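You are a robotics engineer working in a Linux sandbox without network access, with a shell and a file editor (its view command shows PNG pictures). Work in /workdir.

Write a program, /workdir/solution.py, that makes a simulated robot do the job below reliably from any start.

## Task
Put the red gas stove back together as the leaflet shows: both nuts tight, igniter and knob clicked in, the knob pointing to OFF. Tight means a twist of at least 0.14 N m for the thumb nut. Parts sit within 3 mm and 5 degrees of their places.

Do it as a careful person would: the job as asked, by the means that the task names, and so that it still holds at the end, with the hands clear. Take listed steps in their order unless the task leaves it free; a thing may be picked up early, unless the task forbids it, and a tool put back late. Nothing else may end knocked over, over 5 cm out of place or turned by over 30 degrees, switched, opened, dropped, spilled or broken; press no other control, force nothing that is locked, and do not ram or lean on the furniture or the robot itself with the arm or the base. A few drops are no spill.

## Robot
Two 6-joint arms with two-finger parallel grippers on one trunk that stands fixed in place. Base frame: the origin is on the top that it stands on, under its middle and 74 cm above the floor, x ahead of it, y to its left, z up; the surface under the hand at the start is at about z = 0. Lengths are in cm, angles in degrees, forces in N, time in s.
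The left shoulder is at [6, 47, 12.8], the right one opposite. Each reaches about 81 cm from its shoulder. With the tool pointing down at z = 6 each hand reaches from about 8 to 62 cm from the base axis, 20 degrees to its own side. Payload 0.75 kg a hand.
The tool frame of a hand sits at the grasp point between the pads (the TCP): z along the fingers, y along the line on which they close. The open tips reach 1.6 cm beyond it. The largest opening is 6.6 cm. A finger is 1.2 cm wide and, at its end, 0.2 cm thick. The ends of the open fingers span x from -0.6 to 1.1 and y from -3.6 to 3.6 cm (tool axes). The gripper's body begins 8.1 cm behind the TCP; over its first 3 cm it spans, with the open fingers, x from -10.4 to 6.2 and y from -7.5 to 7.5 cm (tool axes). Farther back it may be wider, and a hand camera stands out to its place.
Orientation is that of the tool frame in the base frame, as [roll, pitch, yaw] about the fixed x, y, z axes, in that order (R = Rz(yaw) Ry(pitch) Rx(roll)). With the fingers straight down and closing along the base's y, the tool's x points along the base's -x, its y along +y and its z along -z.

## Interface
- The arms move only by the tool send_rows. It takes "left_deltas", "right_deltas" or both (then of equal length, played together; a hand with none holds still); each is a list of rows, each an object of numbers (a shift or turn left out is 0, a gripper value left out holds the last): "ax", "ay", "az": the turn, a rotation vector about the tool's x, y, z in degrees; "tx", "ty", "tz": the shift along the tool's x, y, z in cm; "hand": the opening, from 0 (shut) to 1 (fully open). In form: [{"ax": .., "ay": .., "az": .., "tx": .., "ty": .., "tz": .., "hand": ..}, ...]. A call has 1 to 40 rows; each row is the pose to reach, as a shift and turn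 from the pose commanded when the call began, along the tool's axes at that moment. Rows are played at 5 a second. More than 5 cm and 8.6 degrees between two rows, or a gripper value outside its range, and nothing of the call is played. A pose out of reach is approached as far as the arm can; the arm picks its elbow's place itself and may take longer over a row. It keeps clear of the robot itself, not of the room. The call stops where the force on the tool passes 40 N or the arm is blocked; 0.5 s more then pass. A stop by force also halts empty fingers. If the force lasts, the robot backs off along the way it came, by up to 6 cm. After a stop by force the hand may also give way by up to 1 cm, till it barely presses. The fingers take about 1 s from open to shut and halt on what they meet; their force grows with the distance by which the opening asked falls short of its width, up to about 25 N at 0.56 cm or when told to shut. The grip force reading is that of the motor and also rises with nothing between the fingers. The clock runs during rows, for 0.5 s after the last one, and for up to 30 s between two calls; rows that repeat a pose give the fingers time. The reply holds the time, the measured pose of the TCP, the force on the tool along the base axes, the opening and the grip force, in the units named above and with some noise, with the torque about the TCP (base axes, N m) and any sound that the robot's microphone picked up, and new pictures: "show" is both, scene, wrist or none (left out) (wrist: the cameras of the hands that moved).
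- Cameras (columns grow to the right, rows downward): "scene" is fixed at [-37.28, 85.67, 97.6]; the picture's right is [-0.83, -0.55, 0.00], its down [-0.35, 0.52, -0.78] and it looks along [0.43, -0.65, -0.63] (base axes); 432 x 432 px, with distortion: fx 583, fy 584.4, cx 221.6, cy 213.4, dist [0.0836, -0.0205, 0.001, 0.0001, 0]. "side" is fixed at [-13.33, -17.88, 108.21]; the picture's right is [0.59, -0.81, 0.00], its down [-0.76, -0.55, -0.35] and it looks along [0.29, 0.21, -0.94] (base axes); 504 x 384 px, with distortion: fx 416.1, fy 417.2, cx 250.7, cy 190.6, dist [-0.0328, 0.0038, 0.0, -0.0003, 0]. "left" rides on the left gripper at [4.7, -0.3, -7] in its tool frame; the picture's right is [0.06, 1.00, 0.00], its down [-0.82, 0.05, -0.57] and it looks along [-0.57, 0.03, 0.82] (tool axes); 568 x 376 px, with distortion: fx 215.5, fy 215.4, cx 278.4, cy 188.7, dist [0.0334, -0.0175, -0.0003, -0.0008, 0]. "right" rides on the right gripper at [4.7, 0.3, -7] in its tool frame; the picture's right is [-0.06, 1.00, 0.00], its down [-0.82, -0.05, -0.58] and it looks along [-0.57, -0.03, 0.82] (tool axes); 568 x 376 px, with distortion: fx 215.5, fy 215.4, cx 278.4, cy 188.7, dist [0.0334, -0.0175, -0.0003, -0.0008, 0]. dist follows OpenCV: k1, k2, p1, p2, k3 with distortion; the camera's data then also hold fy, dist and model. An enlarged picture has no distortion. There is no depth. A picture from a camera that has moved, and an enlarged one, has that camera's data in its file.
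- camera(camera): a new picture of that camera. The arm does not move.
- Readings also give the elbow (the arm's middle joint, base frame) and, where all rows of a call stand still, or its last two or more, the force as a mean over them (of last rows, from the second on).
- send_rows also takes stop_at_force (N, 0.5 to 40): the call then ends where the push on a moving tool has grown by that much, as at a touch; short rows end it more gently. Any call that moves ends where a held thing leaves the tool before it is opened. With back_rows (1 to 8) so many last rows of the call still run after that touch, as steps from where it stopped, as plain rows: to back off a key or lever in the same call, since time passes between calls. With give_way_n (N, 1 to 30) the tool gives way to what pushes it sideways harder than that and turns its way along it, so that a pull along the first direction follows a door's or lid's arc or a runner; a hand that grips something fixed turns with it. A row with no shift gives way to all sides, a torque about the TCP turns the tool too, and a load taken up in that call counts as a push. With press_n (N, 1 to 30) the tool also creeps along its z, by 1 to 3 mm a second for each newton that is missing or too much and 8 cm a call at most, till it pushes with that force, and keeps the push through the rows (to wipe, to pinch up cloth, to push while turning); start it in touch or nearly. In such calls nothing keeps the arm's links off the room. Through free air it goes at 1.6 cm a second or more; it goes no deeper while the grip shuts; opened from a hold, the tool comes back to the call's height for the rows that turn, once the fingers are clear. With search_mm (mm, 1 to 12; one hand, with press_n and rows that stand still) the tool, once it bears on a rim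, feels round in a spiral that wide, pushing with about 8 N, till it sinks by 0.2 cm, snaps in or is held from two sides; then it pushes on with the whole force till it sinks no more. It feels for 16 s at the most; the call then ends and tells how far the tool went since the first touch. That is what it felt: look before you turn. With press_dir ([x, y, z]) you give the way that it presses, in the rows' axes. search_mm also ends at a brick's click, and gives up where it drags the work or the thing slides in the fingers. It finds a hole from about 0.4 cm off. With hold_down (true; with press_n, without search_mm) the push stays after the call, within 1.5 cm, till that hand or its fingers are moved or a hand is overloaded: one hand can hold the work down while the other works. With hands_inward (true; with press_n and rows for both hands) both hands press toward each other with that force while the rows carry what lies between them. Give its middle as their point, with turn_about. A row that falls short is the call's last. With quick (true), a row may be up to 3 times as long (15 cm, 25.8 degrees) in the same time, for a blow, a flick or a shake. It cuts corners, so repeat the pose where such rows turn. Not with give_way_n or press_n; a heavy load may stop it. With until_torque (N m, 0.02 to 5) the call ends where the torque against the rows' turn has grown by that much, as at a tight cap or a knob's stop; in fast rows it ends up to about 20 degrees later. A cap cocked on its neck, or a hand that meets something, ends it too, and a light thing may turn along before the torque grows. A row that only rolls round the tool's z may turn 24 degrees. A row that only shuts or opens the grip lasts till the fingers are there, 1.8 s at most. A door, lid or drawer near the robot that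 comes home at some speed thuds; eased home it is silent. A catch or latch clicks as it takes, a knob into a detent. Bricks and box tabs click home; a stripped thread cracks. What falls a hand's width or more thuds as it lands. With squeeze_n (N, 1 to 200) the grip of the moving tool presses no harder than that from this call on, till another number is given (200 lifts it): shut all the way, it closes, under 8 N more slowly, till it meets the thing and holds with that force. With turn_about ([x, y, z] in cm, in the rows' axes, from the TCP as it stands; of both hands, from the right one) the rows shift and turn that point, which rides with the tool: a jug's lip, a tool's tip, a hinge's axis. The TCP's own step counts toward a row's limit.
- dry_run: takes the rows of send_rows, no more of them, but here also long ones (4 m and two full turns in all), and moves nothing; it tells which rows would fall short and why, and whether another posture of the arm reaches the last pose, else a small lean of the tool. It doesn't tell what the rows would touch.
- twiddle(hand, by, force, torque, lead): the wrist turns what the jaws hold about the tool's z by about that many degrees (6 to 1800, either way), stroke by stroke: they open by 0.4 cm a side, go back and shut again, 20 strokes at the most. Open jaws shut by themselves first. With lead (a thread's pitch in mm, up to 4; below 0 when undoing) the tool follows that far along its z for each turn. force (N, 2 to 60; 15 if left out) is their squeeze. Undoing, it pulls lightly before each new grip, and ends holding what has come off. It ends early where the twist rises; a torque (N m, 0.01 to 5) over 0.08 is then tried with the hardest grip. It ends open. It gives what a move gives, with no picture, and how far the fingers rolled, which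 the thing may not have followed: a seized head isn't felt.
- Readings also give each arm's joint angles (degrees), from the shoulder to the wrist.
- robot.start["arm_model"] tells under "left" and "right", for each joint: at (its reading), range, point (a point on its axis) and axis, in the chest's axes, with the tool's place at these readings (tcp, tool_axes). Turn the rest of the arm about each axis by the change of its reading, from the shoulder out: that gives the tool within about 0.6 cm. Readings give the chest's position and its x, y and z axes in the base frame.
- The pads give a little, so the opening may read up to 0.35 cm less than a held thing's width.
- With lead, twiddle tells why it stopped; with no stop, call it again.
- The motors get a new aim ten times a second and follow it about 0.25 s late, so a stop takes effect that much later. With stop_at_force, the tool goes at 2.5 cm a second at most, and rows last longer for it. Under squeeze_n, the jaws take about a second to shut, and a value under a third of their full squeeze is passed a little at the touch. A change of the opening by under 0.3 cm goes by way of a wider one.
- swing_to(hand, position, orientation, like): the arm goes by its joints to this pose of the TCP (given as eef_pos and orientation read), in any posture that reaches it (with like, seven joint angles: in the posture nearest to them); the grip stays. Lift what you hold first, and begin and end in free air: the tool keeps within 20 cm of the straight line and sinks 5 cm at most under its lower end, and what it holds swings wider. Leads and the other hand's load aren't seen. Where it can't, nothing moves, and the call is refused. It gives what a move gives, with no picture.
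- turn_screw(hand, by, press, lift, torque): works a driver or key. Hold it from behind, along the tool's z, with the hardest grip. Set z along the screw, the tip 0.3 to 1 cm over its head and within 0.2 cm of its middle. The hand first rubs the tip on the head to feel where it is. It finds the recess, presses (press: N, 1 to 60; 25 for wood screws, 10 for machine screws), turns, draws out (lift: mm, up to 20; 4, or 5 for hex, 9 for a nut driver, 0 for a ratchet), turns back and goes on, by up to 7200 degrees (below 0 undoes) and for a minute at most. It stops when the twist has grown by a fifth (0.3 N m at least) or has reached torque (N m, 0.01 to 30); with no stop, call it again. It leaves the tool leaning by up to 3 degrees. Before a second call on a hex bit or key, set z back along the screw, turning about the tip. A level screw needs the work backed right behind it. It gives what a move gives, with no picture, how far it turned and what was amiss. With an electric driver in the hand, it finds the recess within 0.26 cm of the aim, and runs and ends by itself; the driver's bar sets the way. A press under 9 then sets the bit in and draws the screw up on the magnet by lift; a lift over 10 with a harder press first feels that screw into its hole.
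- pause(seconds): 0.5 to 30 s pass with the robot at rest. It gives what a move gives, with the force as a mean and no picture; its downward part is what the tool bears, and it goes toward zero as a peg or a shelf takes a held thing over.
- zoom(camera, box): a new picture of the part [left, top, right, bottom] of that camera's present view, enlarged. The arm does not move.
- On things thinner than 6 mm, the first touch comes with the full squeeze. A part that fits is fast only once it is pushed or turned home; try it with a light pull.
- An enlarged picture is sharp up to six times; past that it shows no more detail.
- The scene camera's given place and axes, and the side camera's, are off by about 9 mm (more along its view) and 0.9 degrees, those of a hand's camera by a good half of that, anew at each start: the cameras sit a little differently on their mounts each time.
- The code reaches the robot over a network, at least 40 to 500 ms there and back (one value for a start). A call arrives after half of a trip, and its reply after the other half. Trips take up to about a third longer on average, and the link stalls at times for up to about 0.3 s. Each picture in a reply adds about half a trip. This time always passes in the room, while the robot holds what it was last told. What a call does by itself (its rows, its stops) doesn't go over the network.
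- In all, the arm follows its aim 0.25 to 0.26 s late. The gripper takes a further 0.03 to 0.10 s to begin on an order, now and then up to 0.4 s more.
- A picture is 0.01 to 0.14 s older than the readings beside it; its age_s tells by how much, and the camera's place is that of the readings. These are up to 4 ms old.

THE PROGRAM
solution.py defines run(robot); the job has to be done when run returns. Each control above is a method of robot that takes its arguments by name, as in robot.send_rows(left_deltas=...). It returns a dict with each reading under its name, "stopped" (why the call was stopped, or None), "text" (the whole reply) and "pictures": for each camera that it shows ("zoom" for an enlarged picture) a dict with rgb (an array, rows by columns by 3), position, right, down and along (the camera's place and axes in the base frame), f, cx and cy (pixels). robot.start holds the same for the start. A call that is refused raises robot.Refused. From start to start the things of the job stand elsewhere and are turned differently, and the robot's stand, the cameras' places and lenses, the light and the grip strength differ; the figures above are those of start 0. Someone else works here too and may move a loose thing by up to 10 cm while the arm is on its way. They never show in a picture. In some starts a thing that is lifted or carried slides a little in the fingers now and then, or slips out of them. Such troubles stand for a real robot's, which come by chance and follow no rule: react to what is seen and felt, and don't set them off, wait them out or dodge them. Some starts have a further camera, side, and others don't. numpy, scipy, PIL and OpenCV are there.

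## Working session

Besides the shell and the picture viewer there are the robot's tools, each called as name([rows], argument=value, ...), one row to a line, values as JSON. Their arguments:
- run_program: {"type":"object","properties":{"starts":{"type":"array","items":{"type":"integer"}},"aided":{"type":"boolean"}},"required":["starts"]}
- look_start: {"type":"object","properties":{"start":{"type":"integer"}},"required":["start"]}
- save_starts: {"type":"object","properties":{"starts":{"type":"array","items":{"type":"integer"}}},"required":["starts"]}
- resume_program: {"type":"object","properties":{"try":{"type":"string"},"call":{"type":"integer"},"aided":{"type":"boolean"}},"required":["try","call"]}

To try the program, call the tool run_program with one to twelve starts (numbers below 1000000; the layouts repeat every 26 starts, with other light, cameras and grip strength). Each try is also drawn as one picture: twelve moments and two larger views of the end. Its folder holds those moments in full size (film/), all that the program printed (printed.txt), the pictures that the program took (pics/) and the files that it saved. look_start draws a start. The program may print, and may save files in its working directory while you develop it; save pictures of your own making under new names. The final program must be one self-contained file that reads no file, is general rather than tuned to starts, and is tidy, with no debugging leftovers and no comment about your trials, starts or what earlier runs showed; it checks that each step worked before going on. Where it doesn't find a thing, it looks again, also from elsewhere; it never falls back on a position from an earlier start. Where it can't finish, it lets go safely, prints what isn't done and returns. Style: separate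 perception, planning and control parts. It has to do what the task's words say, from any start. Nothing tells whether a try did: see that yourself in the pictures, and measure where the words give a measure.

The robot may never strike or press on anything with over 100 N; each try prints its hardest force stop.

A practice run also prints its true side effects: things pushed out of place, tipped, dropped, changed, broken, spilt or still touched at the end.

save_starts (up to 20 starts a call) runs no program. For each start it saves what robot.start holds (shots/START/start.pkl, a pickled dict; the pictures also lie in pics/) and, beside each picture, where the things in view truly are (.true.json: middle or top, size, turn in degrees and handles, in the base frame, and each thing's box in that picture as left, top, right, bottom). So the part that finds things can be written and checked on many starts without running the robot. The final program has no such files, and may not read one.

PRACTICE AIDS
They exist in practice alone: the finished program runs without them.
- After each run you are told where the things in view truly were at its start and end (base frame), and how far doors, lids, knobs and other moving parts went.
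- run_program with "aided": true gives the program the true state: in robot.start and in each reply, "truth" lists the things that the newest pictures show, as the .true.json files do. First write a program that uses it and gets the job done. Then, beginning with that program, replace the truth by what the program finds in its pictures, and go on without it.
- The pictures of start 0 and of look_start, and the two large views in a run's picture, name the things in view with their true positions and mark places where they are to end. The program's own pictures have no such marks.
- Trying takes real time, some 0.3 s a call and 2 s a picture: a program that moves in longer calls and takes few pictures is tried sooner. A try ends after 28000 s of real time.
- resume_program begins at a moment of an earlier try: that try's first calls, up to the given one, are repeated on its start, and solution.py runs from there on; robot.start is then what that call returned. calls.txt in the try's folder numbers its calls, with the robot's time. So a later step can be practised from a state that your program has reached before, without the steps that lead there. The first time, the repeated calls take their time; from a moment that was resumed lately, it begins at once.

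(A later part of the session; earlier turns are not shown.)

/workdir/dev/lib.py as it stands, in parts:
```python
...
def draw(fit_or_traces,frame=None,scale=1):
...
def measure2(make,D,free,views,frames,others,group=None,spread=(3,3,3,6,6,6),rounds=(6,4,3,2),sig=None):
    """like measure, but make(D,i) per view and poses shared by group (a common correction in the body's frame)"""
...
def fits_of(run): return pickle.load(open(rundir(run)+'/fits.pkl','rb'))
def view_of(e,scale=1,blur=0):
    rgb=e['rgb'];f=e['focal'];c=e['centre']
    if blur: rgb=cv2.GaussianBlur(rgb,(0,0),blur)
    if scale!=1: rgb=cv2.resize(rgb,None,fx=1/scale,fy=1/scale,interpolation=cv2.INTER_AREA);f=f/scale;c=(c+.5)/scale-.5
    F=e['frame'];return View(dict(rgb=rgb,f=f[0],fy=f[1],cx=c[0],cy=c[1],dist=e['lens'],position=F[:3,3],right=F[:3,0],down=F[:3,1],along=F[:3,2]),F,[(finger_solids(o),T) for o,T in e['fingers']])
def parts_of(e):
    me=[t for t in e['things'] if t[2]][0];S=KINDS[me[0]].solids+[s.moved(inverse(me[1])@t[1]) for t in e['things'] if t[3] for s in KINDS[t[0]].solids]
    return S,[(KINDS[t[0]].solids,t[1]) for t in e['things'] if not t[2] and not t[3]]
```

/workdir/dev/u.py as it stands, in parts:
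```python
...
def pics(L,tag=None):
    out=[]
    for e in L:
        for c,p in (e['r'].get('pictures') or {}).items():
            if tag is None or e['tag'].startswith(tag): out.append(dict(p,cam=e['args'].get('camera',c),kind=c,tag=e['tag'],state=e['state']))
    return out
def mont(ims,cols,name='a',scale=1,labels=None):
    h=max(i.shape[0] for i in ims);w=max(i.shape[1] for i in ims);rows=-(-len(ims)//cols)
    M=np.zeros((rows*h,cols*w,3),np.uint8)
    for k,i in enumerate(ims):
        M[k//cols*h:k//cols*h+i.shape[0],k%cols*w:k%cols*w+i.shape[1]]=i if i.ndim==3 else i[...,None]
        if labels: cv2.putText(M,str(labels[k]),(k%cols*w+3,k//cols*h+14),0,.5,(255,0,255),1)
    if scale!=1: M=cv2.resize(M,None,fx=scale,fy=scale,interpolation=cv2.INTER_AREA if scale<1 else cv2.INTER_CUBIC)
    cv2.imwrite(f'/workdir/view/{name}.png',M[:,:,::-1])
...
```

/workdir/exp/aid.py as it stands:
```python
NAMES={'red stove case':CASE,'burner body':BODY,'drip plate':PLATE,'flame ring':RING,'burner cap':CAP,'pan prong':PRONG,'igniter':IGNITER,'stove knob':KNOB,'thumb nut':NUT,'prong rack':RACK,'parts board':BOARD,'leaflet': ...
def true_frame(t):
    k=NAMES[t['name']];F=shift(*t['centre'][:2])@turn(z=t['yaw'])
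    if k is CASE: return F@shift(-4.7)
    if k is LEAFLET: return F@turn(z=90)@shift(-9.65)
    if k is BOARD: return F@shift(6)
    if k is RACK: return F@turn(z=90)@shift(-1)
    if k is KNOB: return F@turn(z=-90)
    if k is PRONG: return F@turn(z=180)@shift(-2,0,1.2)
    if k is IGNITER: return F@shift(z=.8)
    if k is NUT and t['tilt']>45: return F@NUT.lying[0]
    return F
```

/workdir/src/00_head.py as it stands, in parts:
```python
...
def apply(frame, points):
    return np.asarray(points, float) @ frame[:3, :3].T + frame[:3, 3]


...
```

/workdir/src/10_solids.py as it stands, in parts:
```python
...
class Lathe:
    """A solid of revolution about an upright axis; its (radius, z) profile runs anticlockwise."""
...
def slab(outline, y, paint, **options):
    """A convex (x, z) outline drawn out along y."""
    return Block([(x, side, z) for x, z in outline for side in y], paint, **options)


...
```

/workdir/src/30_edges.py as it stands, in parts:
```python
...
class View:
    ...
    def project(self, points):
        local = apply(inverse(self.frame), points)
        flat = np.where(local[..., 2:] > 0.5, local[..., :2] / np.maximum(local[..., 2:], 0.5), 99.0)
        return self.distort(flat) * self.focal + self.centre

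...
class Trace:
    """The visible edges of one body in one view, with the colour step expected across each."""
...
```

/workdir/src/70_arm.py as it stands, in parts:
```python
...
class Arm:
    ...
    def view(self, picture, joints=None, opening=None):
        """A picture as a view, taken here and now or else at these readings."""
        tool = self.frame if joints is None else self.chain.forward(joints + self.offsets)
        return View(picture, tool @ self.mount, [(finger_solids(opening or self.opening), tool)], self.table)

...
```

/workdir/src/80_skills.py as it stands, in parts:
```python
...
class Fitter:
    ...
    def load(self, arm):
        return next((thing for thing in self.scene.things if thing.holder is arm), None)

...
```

View /workdir/view/a.png

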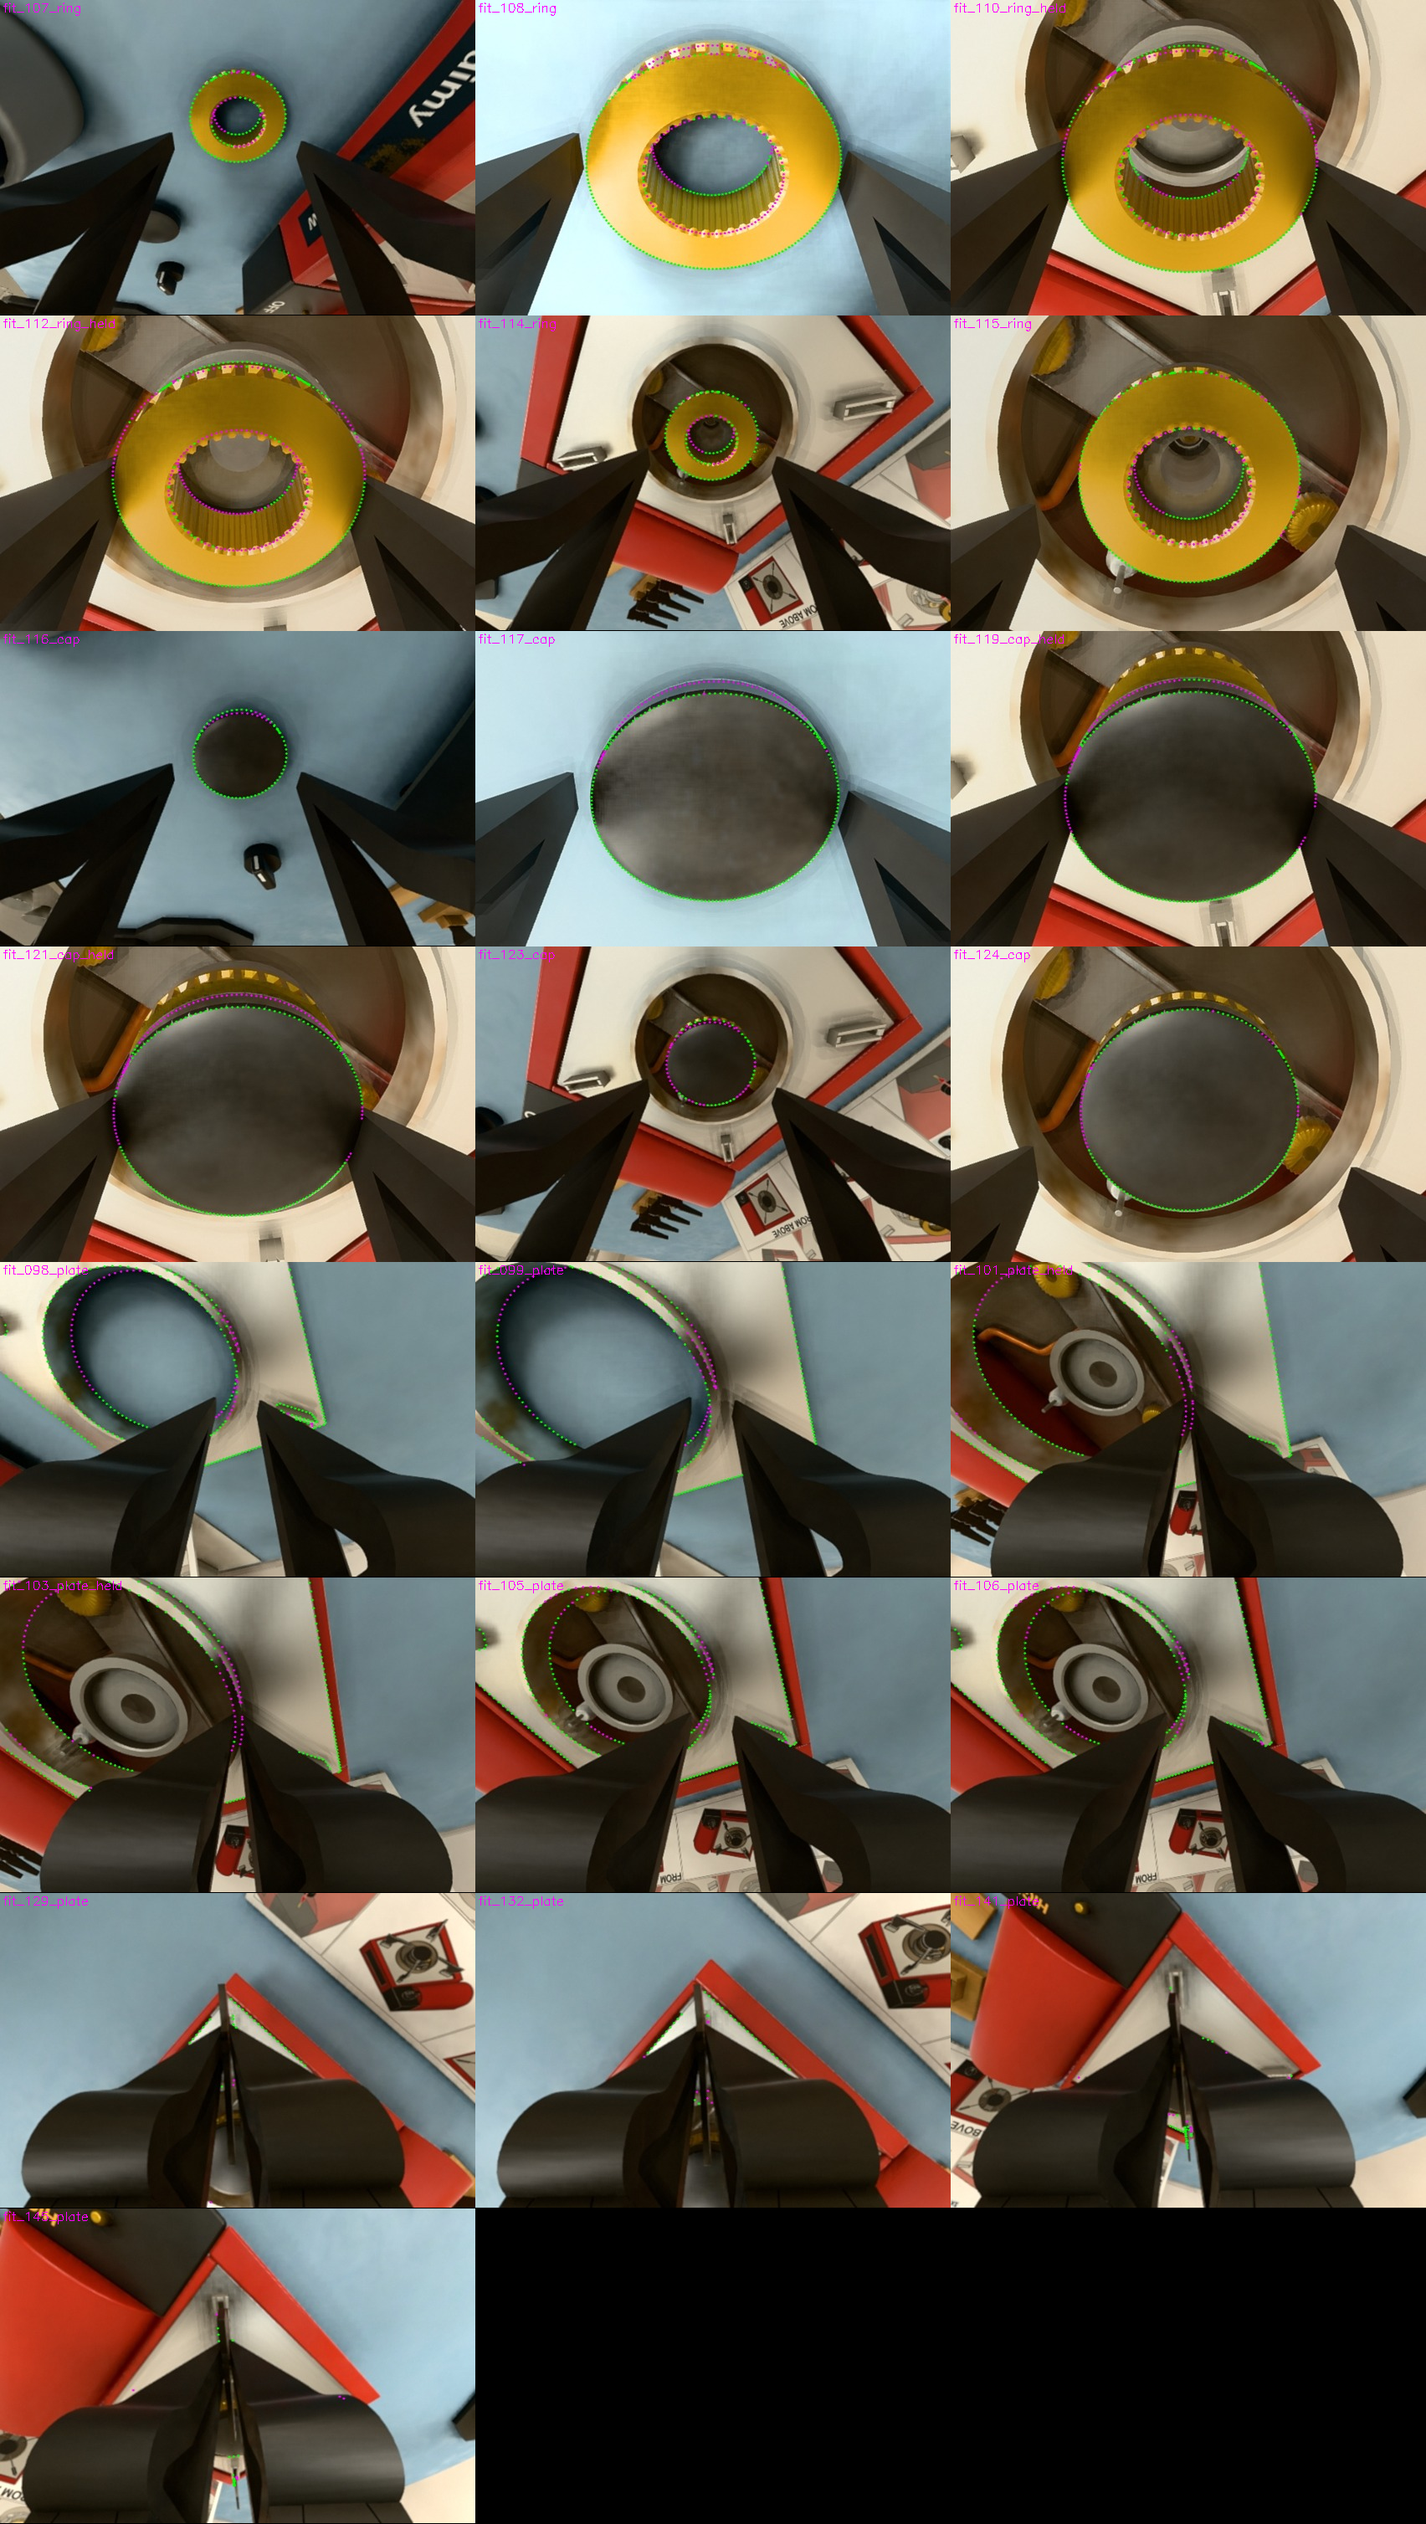

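```bash
cd /workdir/dev && sed -n 30,55p m_parts.py | cut -c1-420; python3 -c "
import pickle
for n in ('prong','ring','cap','knob'):
    print(n,{k:round(float(v),2) for k,v in pickle.load(open(f'part_{n}.pkl','rb'))[0].items()})
"; cd ..; grep -n "prong" runs/014_start8/dev.txt | head -40; ls runs/014_start8/*prong*
```

```text
    g=type('G',(),D)
    return [Lathe([(g.h,0),(g.R,0),(g.R,g.z1),(g.r2,g.H),(g.h,g.H),(g.h,0)],'brass'),Lathe([(g.h,g.H-.01),(0,g.H-.01)],'unknown')]
def ign(D,i=0):
    g=type('G',(),D)
    return [box((-14.5+g.bx,2.5+g.bx),(-2.2,2.2),(0,g.t),'wood'),rod(g.hr,(g.t,g.hz),'wood'),Lathe([(g.R,g.hz),(g.R,g.z1),(g.r2,g.z2),(0,g.z2)],'white'),rod(g.er,(g.z2,g.H),'cast')]
def prong(D,i=0):
    g=type('G',(),D);S=[box((-3.5+g.bx,3.5+g.bx),(-8,8),(0,g.bt),'wood')]
    for y in(-6,-2,2,6):
        Y=(y-g.th,y+g.th)
        S+=[box((-g.hx,g.hx),(y-g.hy,y+g.hy),(g.bt,g.hz),'wood'),slab([(-g.tw,1.2),(g.tw,1.2),(g.tw,g.z0+.1),(-g.tw,g.z0+.1)],Y,'black'),
          slab([(-g.tw,g.z0),(g.tw,g.z0),(g.x1,g.z1),(g.x1,g.H),(-g.x3,g.H),(-g.x2,g.z2)],Y,'black'),slab([(g.x1-.01,g.z1),(g.x4,g.z4),(g.x4,g.H),(g.x1-.01,g.H)],Y,'black')]
    return S
M=dict(body=(body,dict(w=1.3,t=.25,hr=.38,hy=5.8,nr=1.2,cz=3.4,R=2.8,H=4.8,ri=2.35,rj=2.2,fz=4.,br=.95),shift(15.5,29.5)@turn(z=28),['R']),
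 plate=(plate,dict(t=.2,ro=5.55,ri=5.2,H=2.,s0=8.6,s1=11.8,sw=.6,sh=1.4,o0=9,o1=11.4,ow=.25),shift(38.9,30.2)@turn(z=-6),[]),
 ring=(ring,dict(ri=1.7,rs=2.2,z1=.5,R=2.9,H=1.7),shift(14.8,3.3),['R','H','rs']),
 cap=(cap,dict(rs=1.6,z1=.4,R=2.8,z2=1.3,H=1.6),shift(10.6,-10),['R','H','rs']),
 knob=(knob,dict(R=1.8,z1=1.2,l=1.7,w=.6,H=2.8,p0=.3,p1=1.5,pw=.17),shift(13.9,-20.9)@turn(z=-149-90),['R','H']),
 nut=(nut,dict(h=.3,R=1.07,z1=1.3,r2=.9,H=1.6),shift(19.9,-43.4),['H','R']),
 ign=(ign,dict(bx=0,t=.6,hr=1.1,hz=1.9,R=.6,z1=4.7,r2=.35,z2=5.,er=.1,H=6.3),shift(30.8,-32.4)@turn(z=-106),['H']),
 prong=(prong,dict(bx=0,bt=1.,hx=1.6,hy=.6,hz=2.4,th=.15,tw=1.1,z0=2.7,x1=1.7,z1=4.3,H=5.5,x3=2.2,x2=2.2,z2=4.,x4=5.8,z4=5.1),shift(41.9,-25.45)@turn(z=-3),['H']))
def views_of(n):
    P=[p for p in pics(load(6)) if p['tag'] in('side_'+n,'scene_'+n)]
    P+=[p for p in pics(load(6 if n in('body','plate','ring') else 7),'w_'+n)]
    if n=='plate': P+=[rd(3,'007_zoom')]
    if n=='body': P+=[rd(3,'008_zoom')]
    if n=='prong': P+=[rd(3,'009_zoom')]
prong {'bx': 1.01, 'bt': 1.12, 'hx': 1.63, 'hy': 0.68, 'hz': 2.34, 'th': 0.15, 'tw': 1.1, 'z0': 3.03, 'x1': 2.01, 'z1': 4.44, 'H': 5.5, 'x3': 1.99, 'x2': 1.99, 'z2': 4.21, 'x4': 6.0, 'z4': 4.94}
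ring {'ri': 1.62, 'rs': 2.2, 'z1': 1.2, 'R': 2.9, 'H': 1.7}
cap {'rs': 1.6, 'z1': 0.46, 'R': 2.8, 'z2': 1.26, 'H': 1.6}
knob {'R': 1.8, 'z1': 1.18, 'l': 1.71, 'w': 0.54, 'H': 2.8, 'p0': 0.2, 'p1': 1.47, 'pw': 0.16}
325: 351   863 take prong right lean 32 cost 6.4 to plate
327: 353   873   fit 126 prong 0.69/108 [-0.03 -0.03 -0.04|-0.1 0.0 -0.1] z 1.16
329: 355   877   fit 127 prong 0.62/159 [0.02 -0.02 -0.01|-0.2 0.0 0.0] z 1.14
331: 357   882 put prong right
334: 359   895   fit 130 prong 0.72/120 [-0.00 0.06 -0.02|0.7 0.1 0.0] z 10.67
335: 359   895   held prong True [0.00 -0.01 0.03|0.5 0.4 0.3]
338: 360   898   fit 133 prong 0.74/141 [0.06 0.10 -0.01|1.4 -0.6 -0.5] z 7.64
339: 360   898   held prong True [0.03 -0.00 0.03|0.3 1.4 0.7]
346: 373   922   fit 135 prong 0.68/56 [-0.05 0.00 -0.01|0.1 0.1 1.3] z 6.35
347: 374   922   fit 136 prong 0.97/30 [-0.11 0.11 0.01|1.7 1.7 -0.2] z 6.36
349: 374   922 take prong right lean 0 cost 0.4 to plate
351: 376   942   fit 138 prong 0.69/105 [-0.01 -0.02 -0.04|-0.1 0.0 -0.3] z 1.16
353: 378   947   fit 139 prong 0.65/234 [0.02 -0.04 -0.06|-0.8 0.1 0.0] z 1.10
355: 380   951 put prong right
358: 382   956   fit 142 prong 0.48/168 [0.05 0.06 0.02|0.5 -0.6 -0.2] z 10.73
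359: 382   956   fit 143 prong 0.74/212 [0.22 -0.15 0.07|-2.5 -2.7 -0.4] z 10.78
360: 382   956   held prong True [-0.04 -0.08 -0.06|3.7 -0.2 0.3]
363: 384   966   fit 146 prong 0.63/223 [0.01 0.01 -0.04|-0.1 0.2 -0.0] z 8.00
364: 384   966   held prong True [-0.03 -0.00 0.04|-0.1 0.2 0.1]
runs/014_start8/fit_126_prong.jpg
runs/014_start8/fit_127_prong.jpg
runs/014_start8/fit_130_prong_held.jpg
runs/014_start8/fit_133_prong_held.jpg
runs/014_start8/fit_135_prong.jpg
runs/014_start8/fit_136_prong.jpg
runs/014_start8/fit_138_prong.jpg
runs/014_start8/fit_139_prong.jpg
runs/014_start8/fit_142_prong_held.jpg
runs/014_start8/fit_143_prong_held.jpg
runs/014_start8/fit_146_prong_held.jpg
```

```bash
cd /workdir && python3 - <<'E'
import json,glob
f=sorted(glob.glob('shots/8/*side*.true.json')+glob.glob('shots/8/pics/*side*.true.json'));print(f)
for t in (lambda d:d if isinstance(d,list) else d['things'])(json.load(open(f[0]))): print({k:v for k,v in t.items() if k!='box'})
E
cat runs/014_start8/printed.txt | tail -30 | cut -c1-400
```

```text
['shots/8/pics/000_side.true.json']
{'name': 'red stove case', 'centre': [33.0, 0.2, 4.3], 'size': [29.6, 22.6, 8.5], 'yaw': -90.0, 'tilt': 0, 'foot_top_z': [0.0, 8.5]}
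{'name': 'burner body', 'centre': [15.5, 29.5, 2.4], 'size': [5.6, 14.4, 4.8], 'yaw': 28.0, 'tilt': 0, 'foot_top_z': [0.0, 4.8]}
{'name': 'drip plate', 'centre': [38.9, 30.2, 1.0], 'size': [18.5, 18.5, 2.0], 'yaw': -6.0, 'tilt': 0, 'foot_top_z': [0.0, 2.0]}
{'name': 'flame ring', 'centre': [14.8, 3.3, 0.9], 'size': [5.8, 5.8, 1.7], 'yaw': -76.0, 'tilt': 0, 'foot_top_z': [0.0, 1.7]}
{'name': 'burner cap', 'centre': [10.6, -10.0, 0.8], 'size': [5.6, 5.6, 1.6], 'yaw': 152.0, 'tilt': 0, 'foot_top_z': [0.0, 1.6]}
{'name': 'pan prong', 'centre': [44.1, -19.5, 3.4], 'size': [8.0, 0.3, 4.3], 'yaw': 177.0, 'tilt': 0, 'foot_top_z': [1.2, 5.5]}
{'name': 'pan prong', 'centre': [43.9, -23.5, 3.4], 'size': [8.0, 0.3, 4.3], 'yaw': 177.0, 'tilt': 0, 'foot_top_z': [1.2, 5.5]}
{'name': 'pan prong', 'centre': [43.8, -27.5, 3.4], 'size': [8.0, 0.3, 4.3], 'yaw': 177.0, 'tilt': 0, 'foot_top_z': [1.2, 5.5]}
{'name': 'pan prong', 'centre': [43.6, -31.5, 3.4], 'size': [8.0, 0.3, 4.3], 'yaw': 177.0, 'tilt': 0, 'foot_top_z': [1.2, 5.5]}
{'name': 'igniter', 'centre': [30.8, -32.4, 3.6], 'size': [1.2, 1.2, 5.5], 'yaw': -106.0, 'tilt': 0, 'foot_top_z': [0.8, 6.3]}
{'name': 'stove knob', 'centre': [13.9, -20.9, 1.4], 'size': [3.6, 3.6, 2.8], 'yaw': -149.0, 'tilt': 0, 'foot_top_z': [0.0, 2.8]}
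{'name': 'thumb nut', 'centre': [48.1, -6.2, 0.8], 'size': [2.2, 2.1, 1.6], 'yaw': 138.0, 'tilt': 0, 'foot_top_z': [0.0, 1.6]}
{'name': 'thumb nut', 'centre': [19.9, -43.4, 0.8], 'size': [2.2, 2.1, 1.6], 'yaw': -5.0, 'tilt': 0, 'foot_top_z': [0.0, 1.6]}
{'name': 'parts board', 'centre': [32.5, -26.7, 1.0], 'size': [17.0, 4.4, 1.9], 'yaw': -106.0, 'tilt': 0, 'foot_top_z': [0.0, 1.9]}
{'name': 'prong rack', 'centre': [42.9, -25.5, 1.2], 'size': [16.0, 7.0, 2.4], 'yaw': -93.0, 'tilt': 0, 'foot_top_z': [0.0, 2.4]}
igniter 0.03 True; body 0.02 True; plate 0.04 True; ring -0.02 True; cap -0.03 True; prong 0.06 True; FAILED Trouble('the stove is not where it was')
```

```bash
cd /workdir/dev && python3 - <<'E'
from lib import *
E={e['n']:e for e in fits_of('014_start8')}
ims=[np.clip(255*(E[n]['rgb']/255.)**.6,0,255).astype(np.uint8) for n in (126,127,139,130,133,142)]
mont(ims,3,labels=(126,127,139,130,133,142))
E
```

```text
(no output)
```

View /workdir/view/a.png

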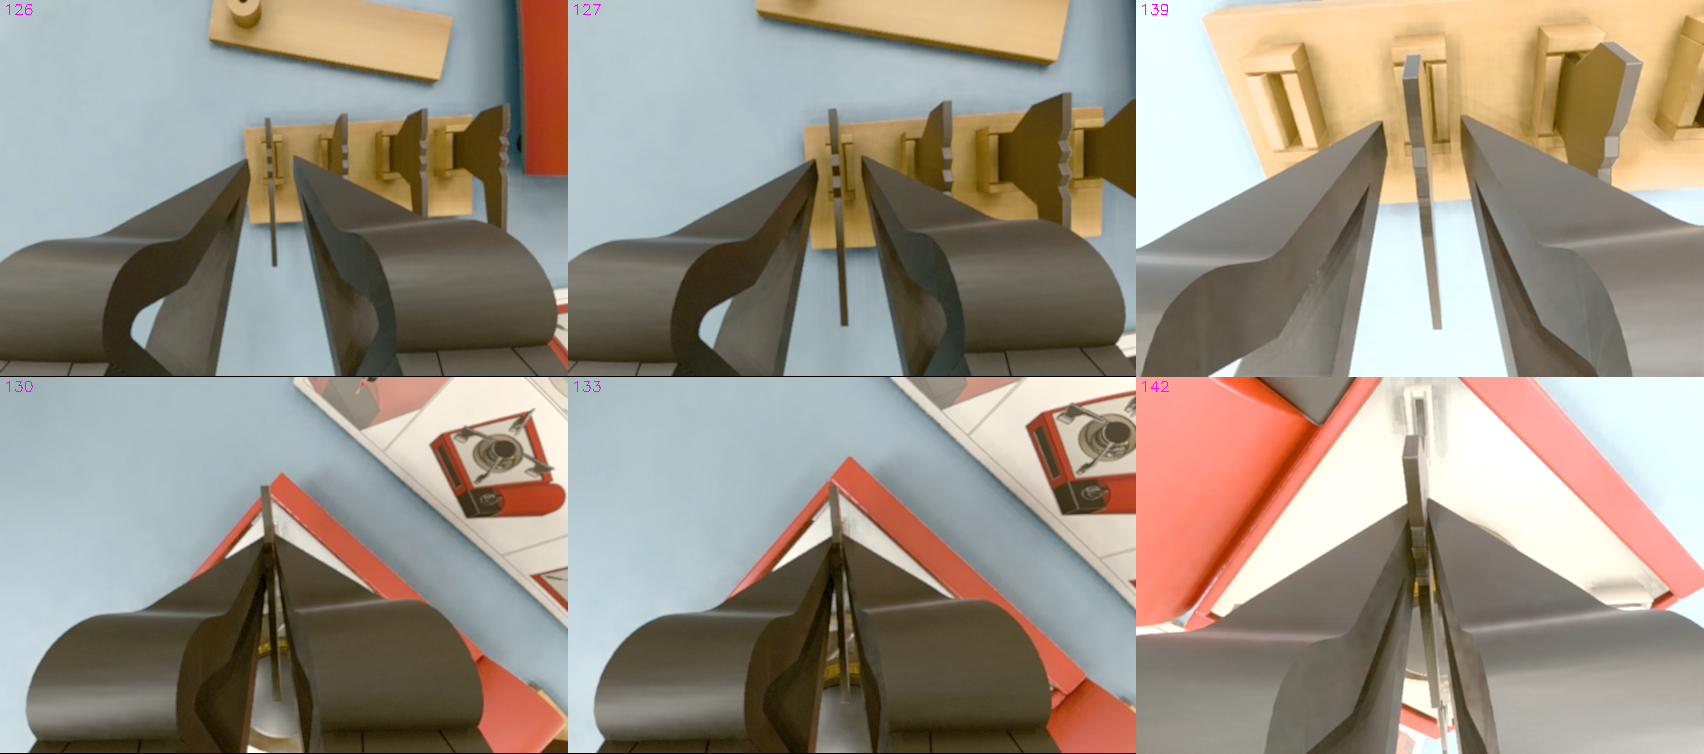

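```bash
cd /workdir/dev && python3 - <<'E'
from lib import *
P=pics(load(7),'w_shaft')+pics(load(7),'w_knob')
print([(p['tag'],p['kind'],round(p['f'])) for p in P])
P=[p for p in P if p['kind']=='zoom']
mont([p['rgb'] for p in P],3,labels=[p['tag'] for p in P])
E
```

```text
[('w_shaft0_full', 'right', 216), ('w_shaft0', 'zoom', 866), ('w_shaft1_full', 'right', 216), ('w_shaft1', 'zoom', 865), ('w_knob0_full', 'right', 216), ('w_knob0', 'zoom', 866), ('w_knob1_full', 'right', 216), ('w_knob1', 'zoom', 865)]
```

View /workdir/view/a.png

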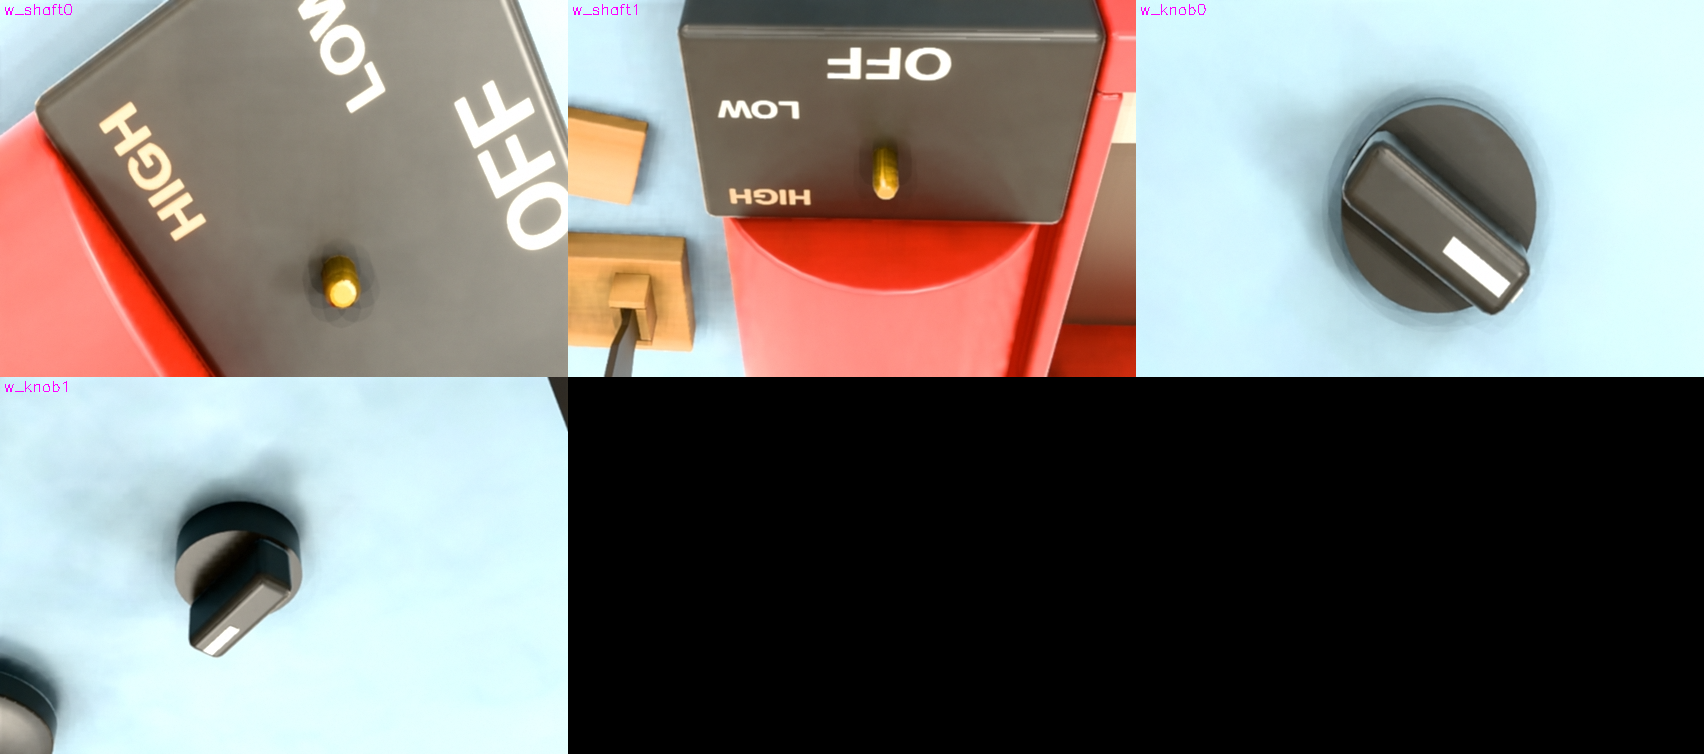

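```bash
cd /workdir/dev && cat > n4.py <<'E'
from lib import *
E={e['n']:e for e in fits_of('014_start8')}
def ring(D,i=0):
    g=type('G',(),D)
    return [Lathe([(g.ri,0),(g.rs,0),(g.rs,g.z0),(g.R0,g.z0),(g.R0,g.z1),(g.R,g.z1),(g.R,1.7),(g.rt,1.7),(g.rt,g.z1),(g.ri,g.z1),(g.ri,0)],'brass')]
def cap(D,i=0):
    g=type('G',(),D)
    return [Lathe([(0,0),(1.55,0),(1.55,g.z1),(g.R,g.z1),(g.R,g.z2),(0,1.6)],'black')]
def go(make,D,free,ns,sp):
    V=[view_of(E[n]) for n in ns];F=[E[n]['fit'] for n in ns];O=[parts_of(E[n])[1] for n in ns]
    D,fits=measure2(make,D,free,V,F,O,spread=sp,rounds=(5,3,2));print([f.information.round(2) for f in fits]);return [draw(f)[0] for f in fits]
ims=go(cap,dict(z1=.62,R=2.8,z2=1.3),['z1','z2'],(117,119,121),(.2,.2,.2,1,1,.01))
def prong(D,i=0):
    g=type('G',(),D);Y=(-.15,.15);xs=[g.p0+k*g.s for k in range(4)];H=4.3;b=H-g.d
    S=[slab([(-1.1,0),(1.1,0),(1.1,1.9),(-1.1,1.9)],Y,'black'),slab([(-1.1,1.83),(1.1,1.83),(2,3.24),(2,b),(-g.e,b),(-g.e,3.01)],Y,'black'),
       slab([(-g.e,b),(xs[0]+g.s/2,b),(xs[0],H),(-g.e,H)],Y,'black'),slab([(xs[3]-g.s/2,b),(2,3.24),(g.L,3.74),(g.L,H),(xs[3],H)],Y,'black')]
    for x in xs[1:3]: S+=[slab([(x-g.s/2,b),(x,b),(x,H)],Y,'unknown'),slab([(x+g.s/2,b),(x,b),(x,H)],Y,'black')]
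    return S
ims2=[]
for n in (126,127,139):
    e=E[n];v=view_of(e);P=[t for t in e['things'] if t[0]=='pan prong' and t[1][2,3]<3]
    for t in P:
        S=prong(dict(p0=-.62,s=.73,d=.3,e=2,L=6));tr=Trace(v,S,t[1],[],2.5);ims2.append((n,tr,t[1]))
out=[]
for n in (127,139):
    im=cv2.resize(np.clip(255*(E[n]['rgb']/255.)**.6,0,255).astype(np.uint8),None,fx=3,fy=3,interpolation=cv2.INTER_CUBIC)
    for m,tr,F in ims2:
        if m==n:
            for p in tr.view.project(apply(F,tr.points)): cv2.circle(im,tuple(int(round(((c+.5)*3-.5)*16)) for c in p),14,(0,255,0),-1,cv2.LINE_AA,4)
    out.append(im[60:800,750:1650])
mont(out,2)
E
OMP_NUM_THREADS=1 python3 n4.py
```

```text
z1=0.992(0.111) z2=1.259(0.110) | rms 0.35 [0.84 0.7  0.66]
[array([-0.04, -0.01,  0.04,  0.12,  0.72, -0.  ]), array([-0.  , -0.  ,  0.01,  0.05,  0.12,  0.  ]), array([-0.  ,  0.  ,  0.  , -0.  ,  0.04,  0.  ])]
```

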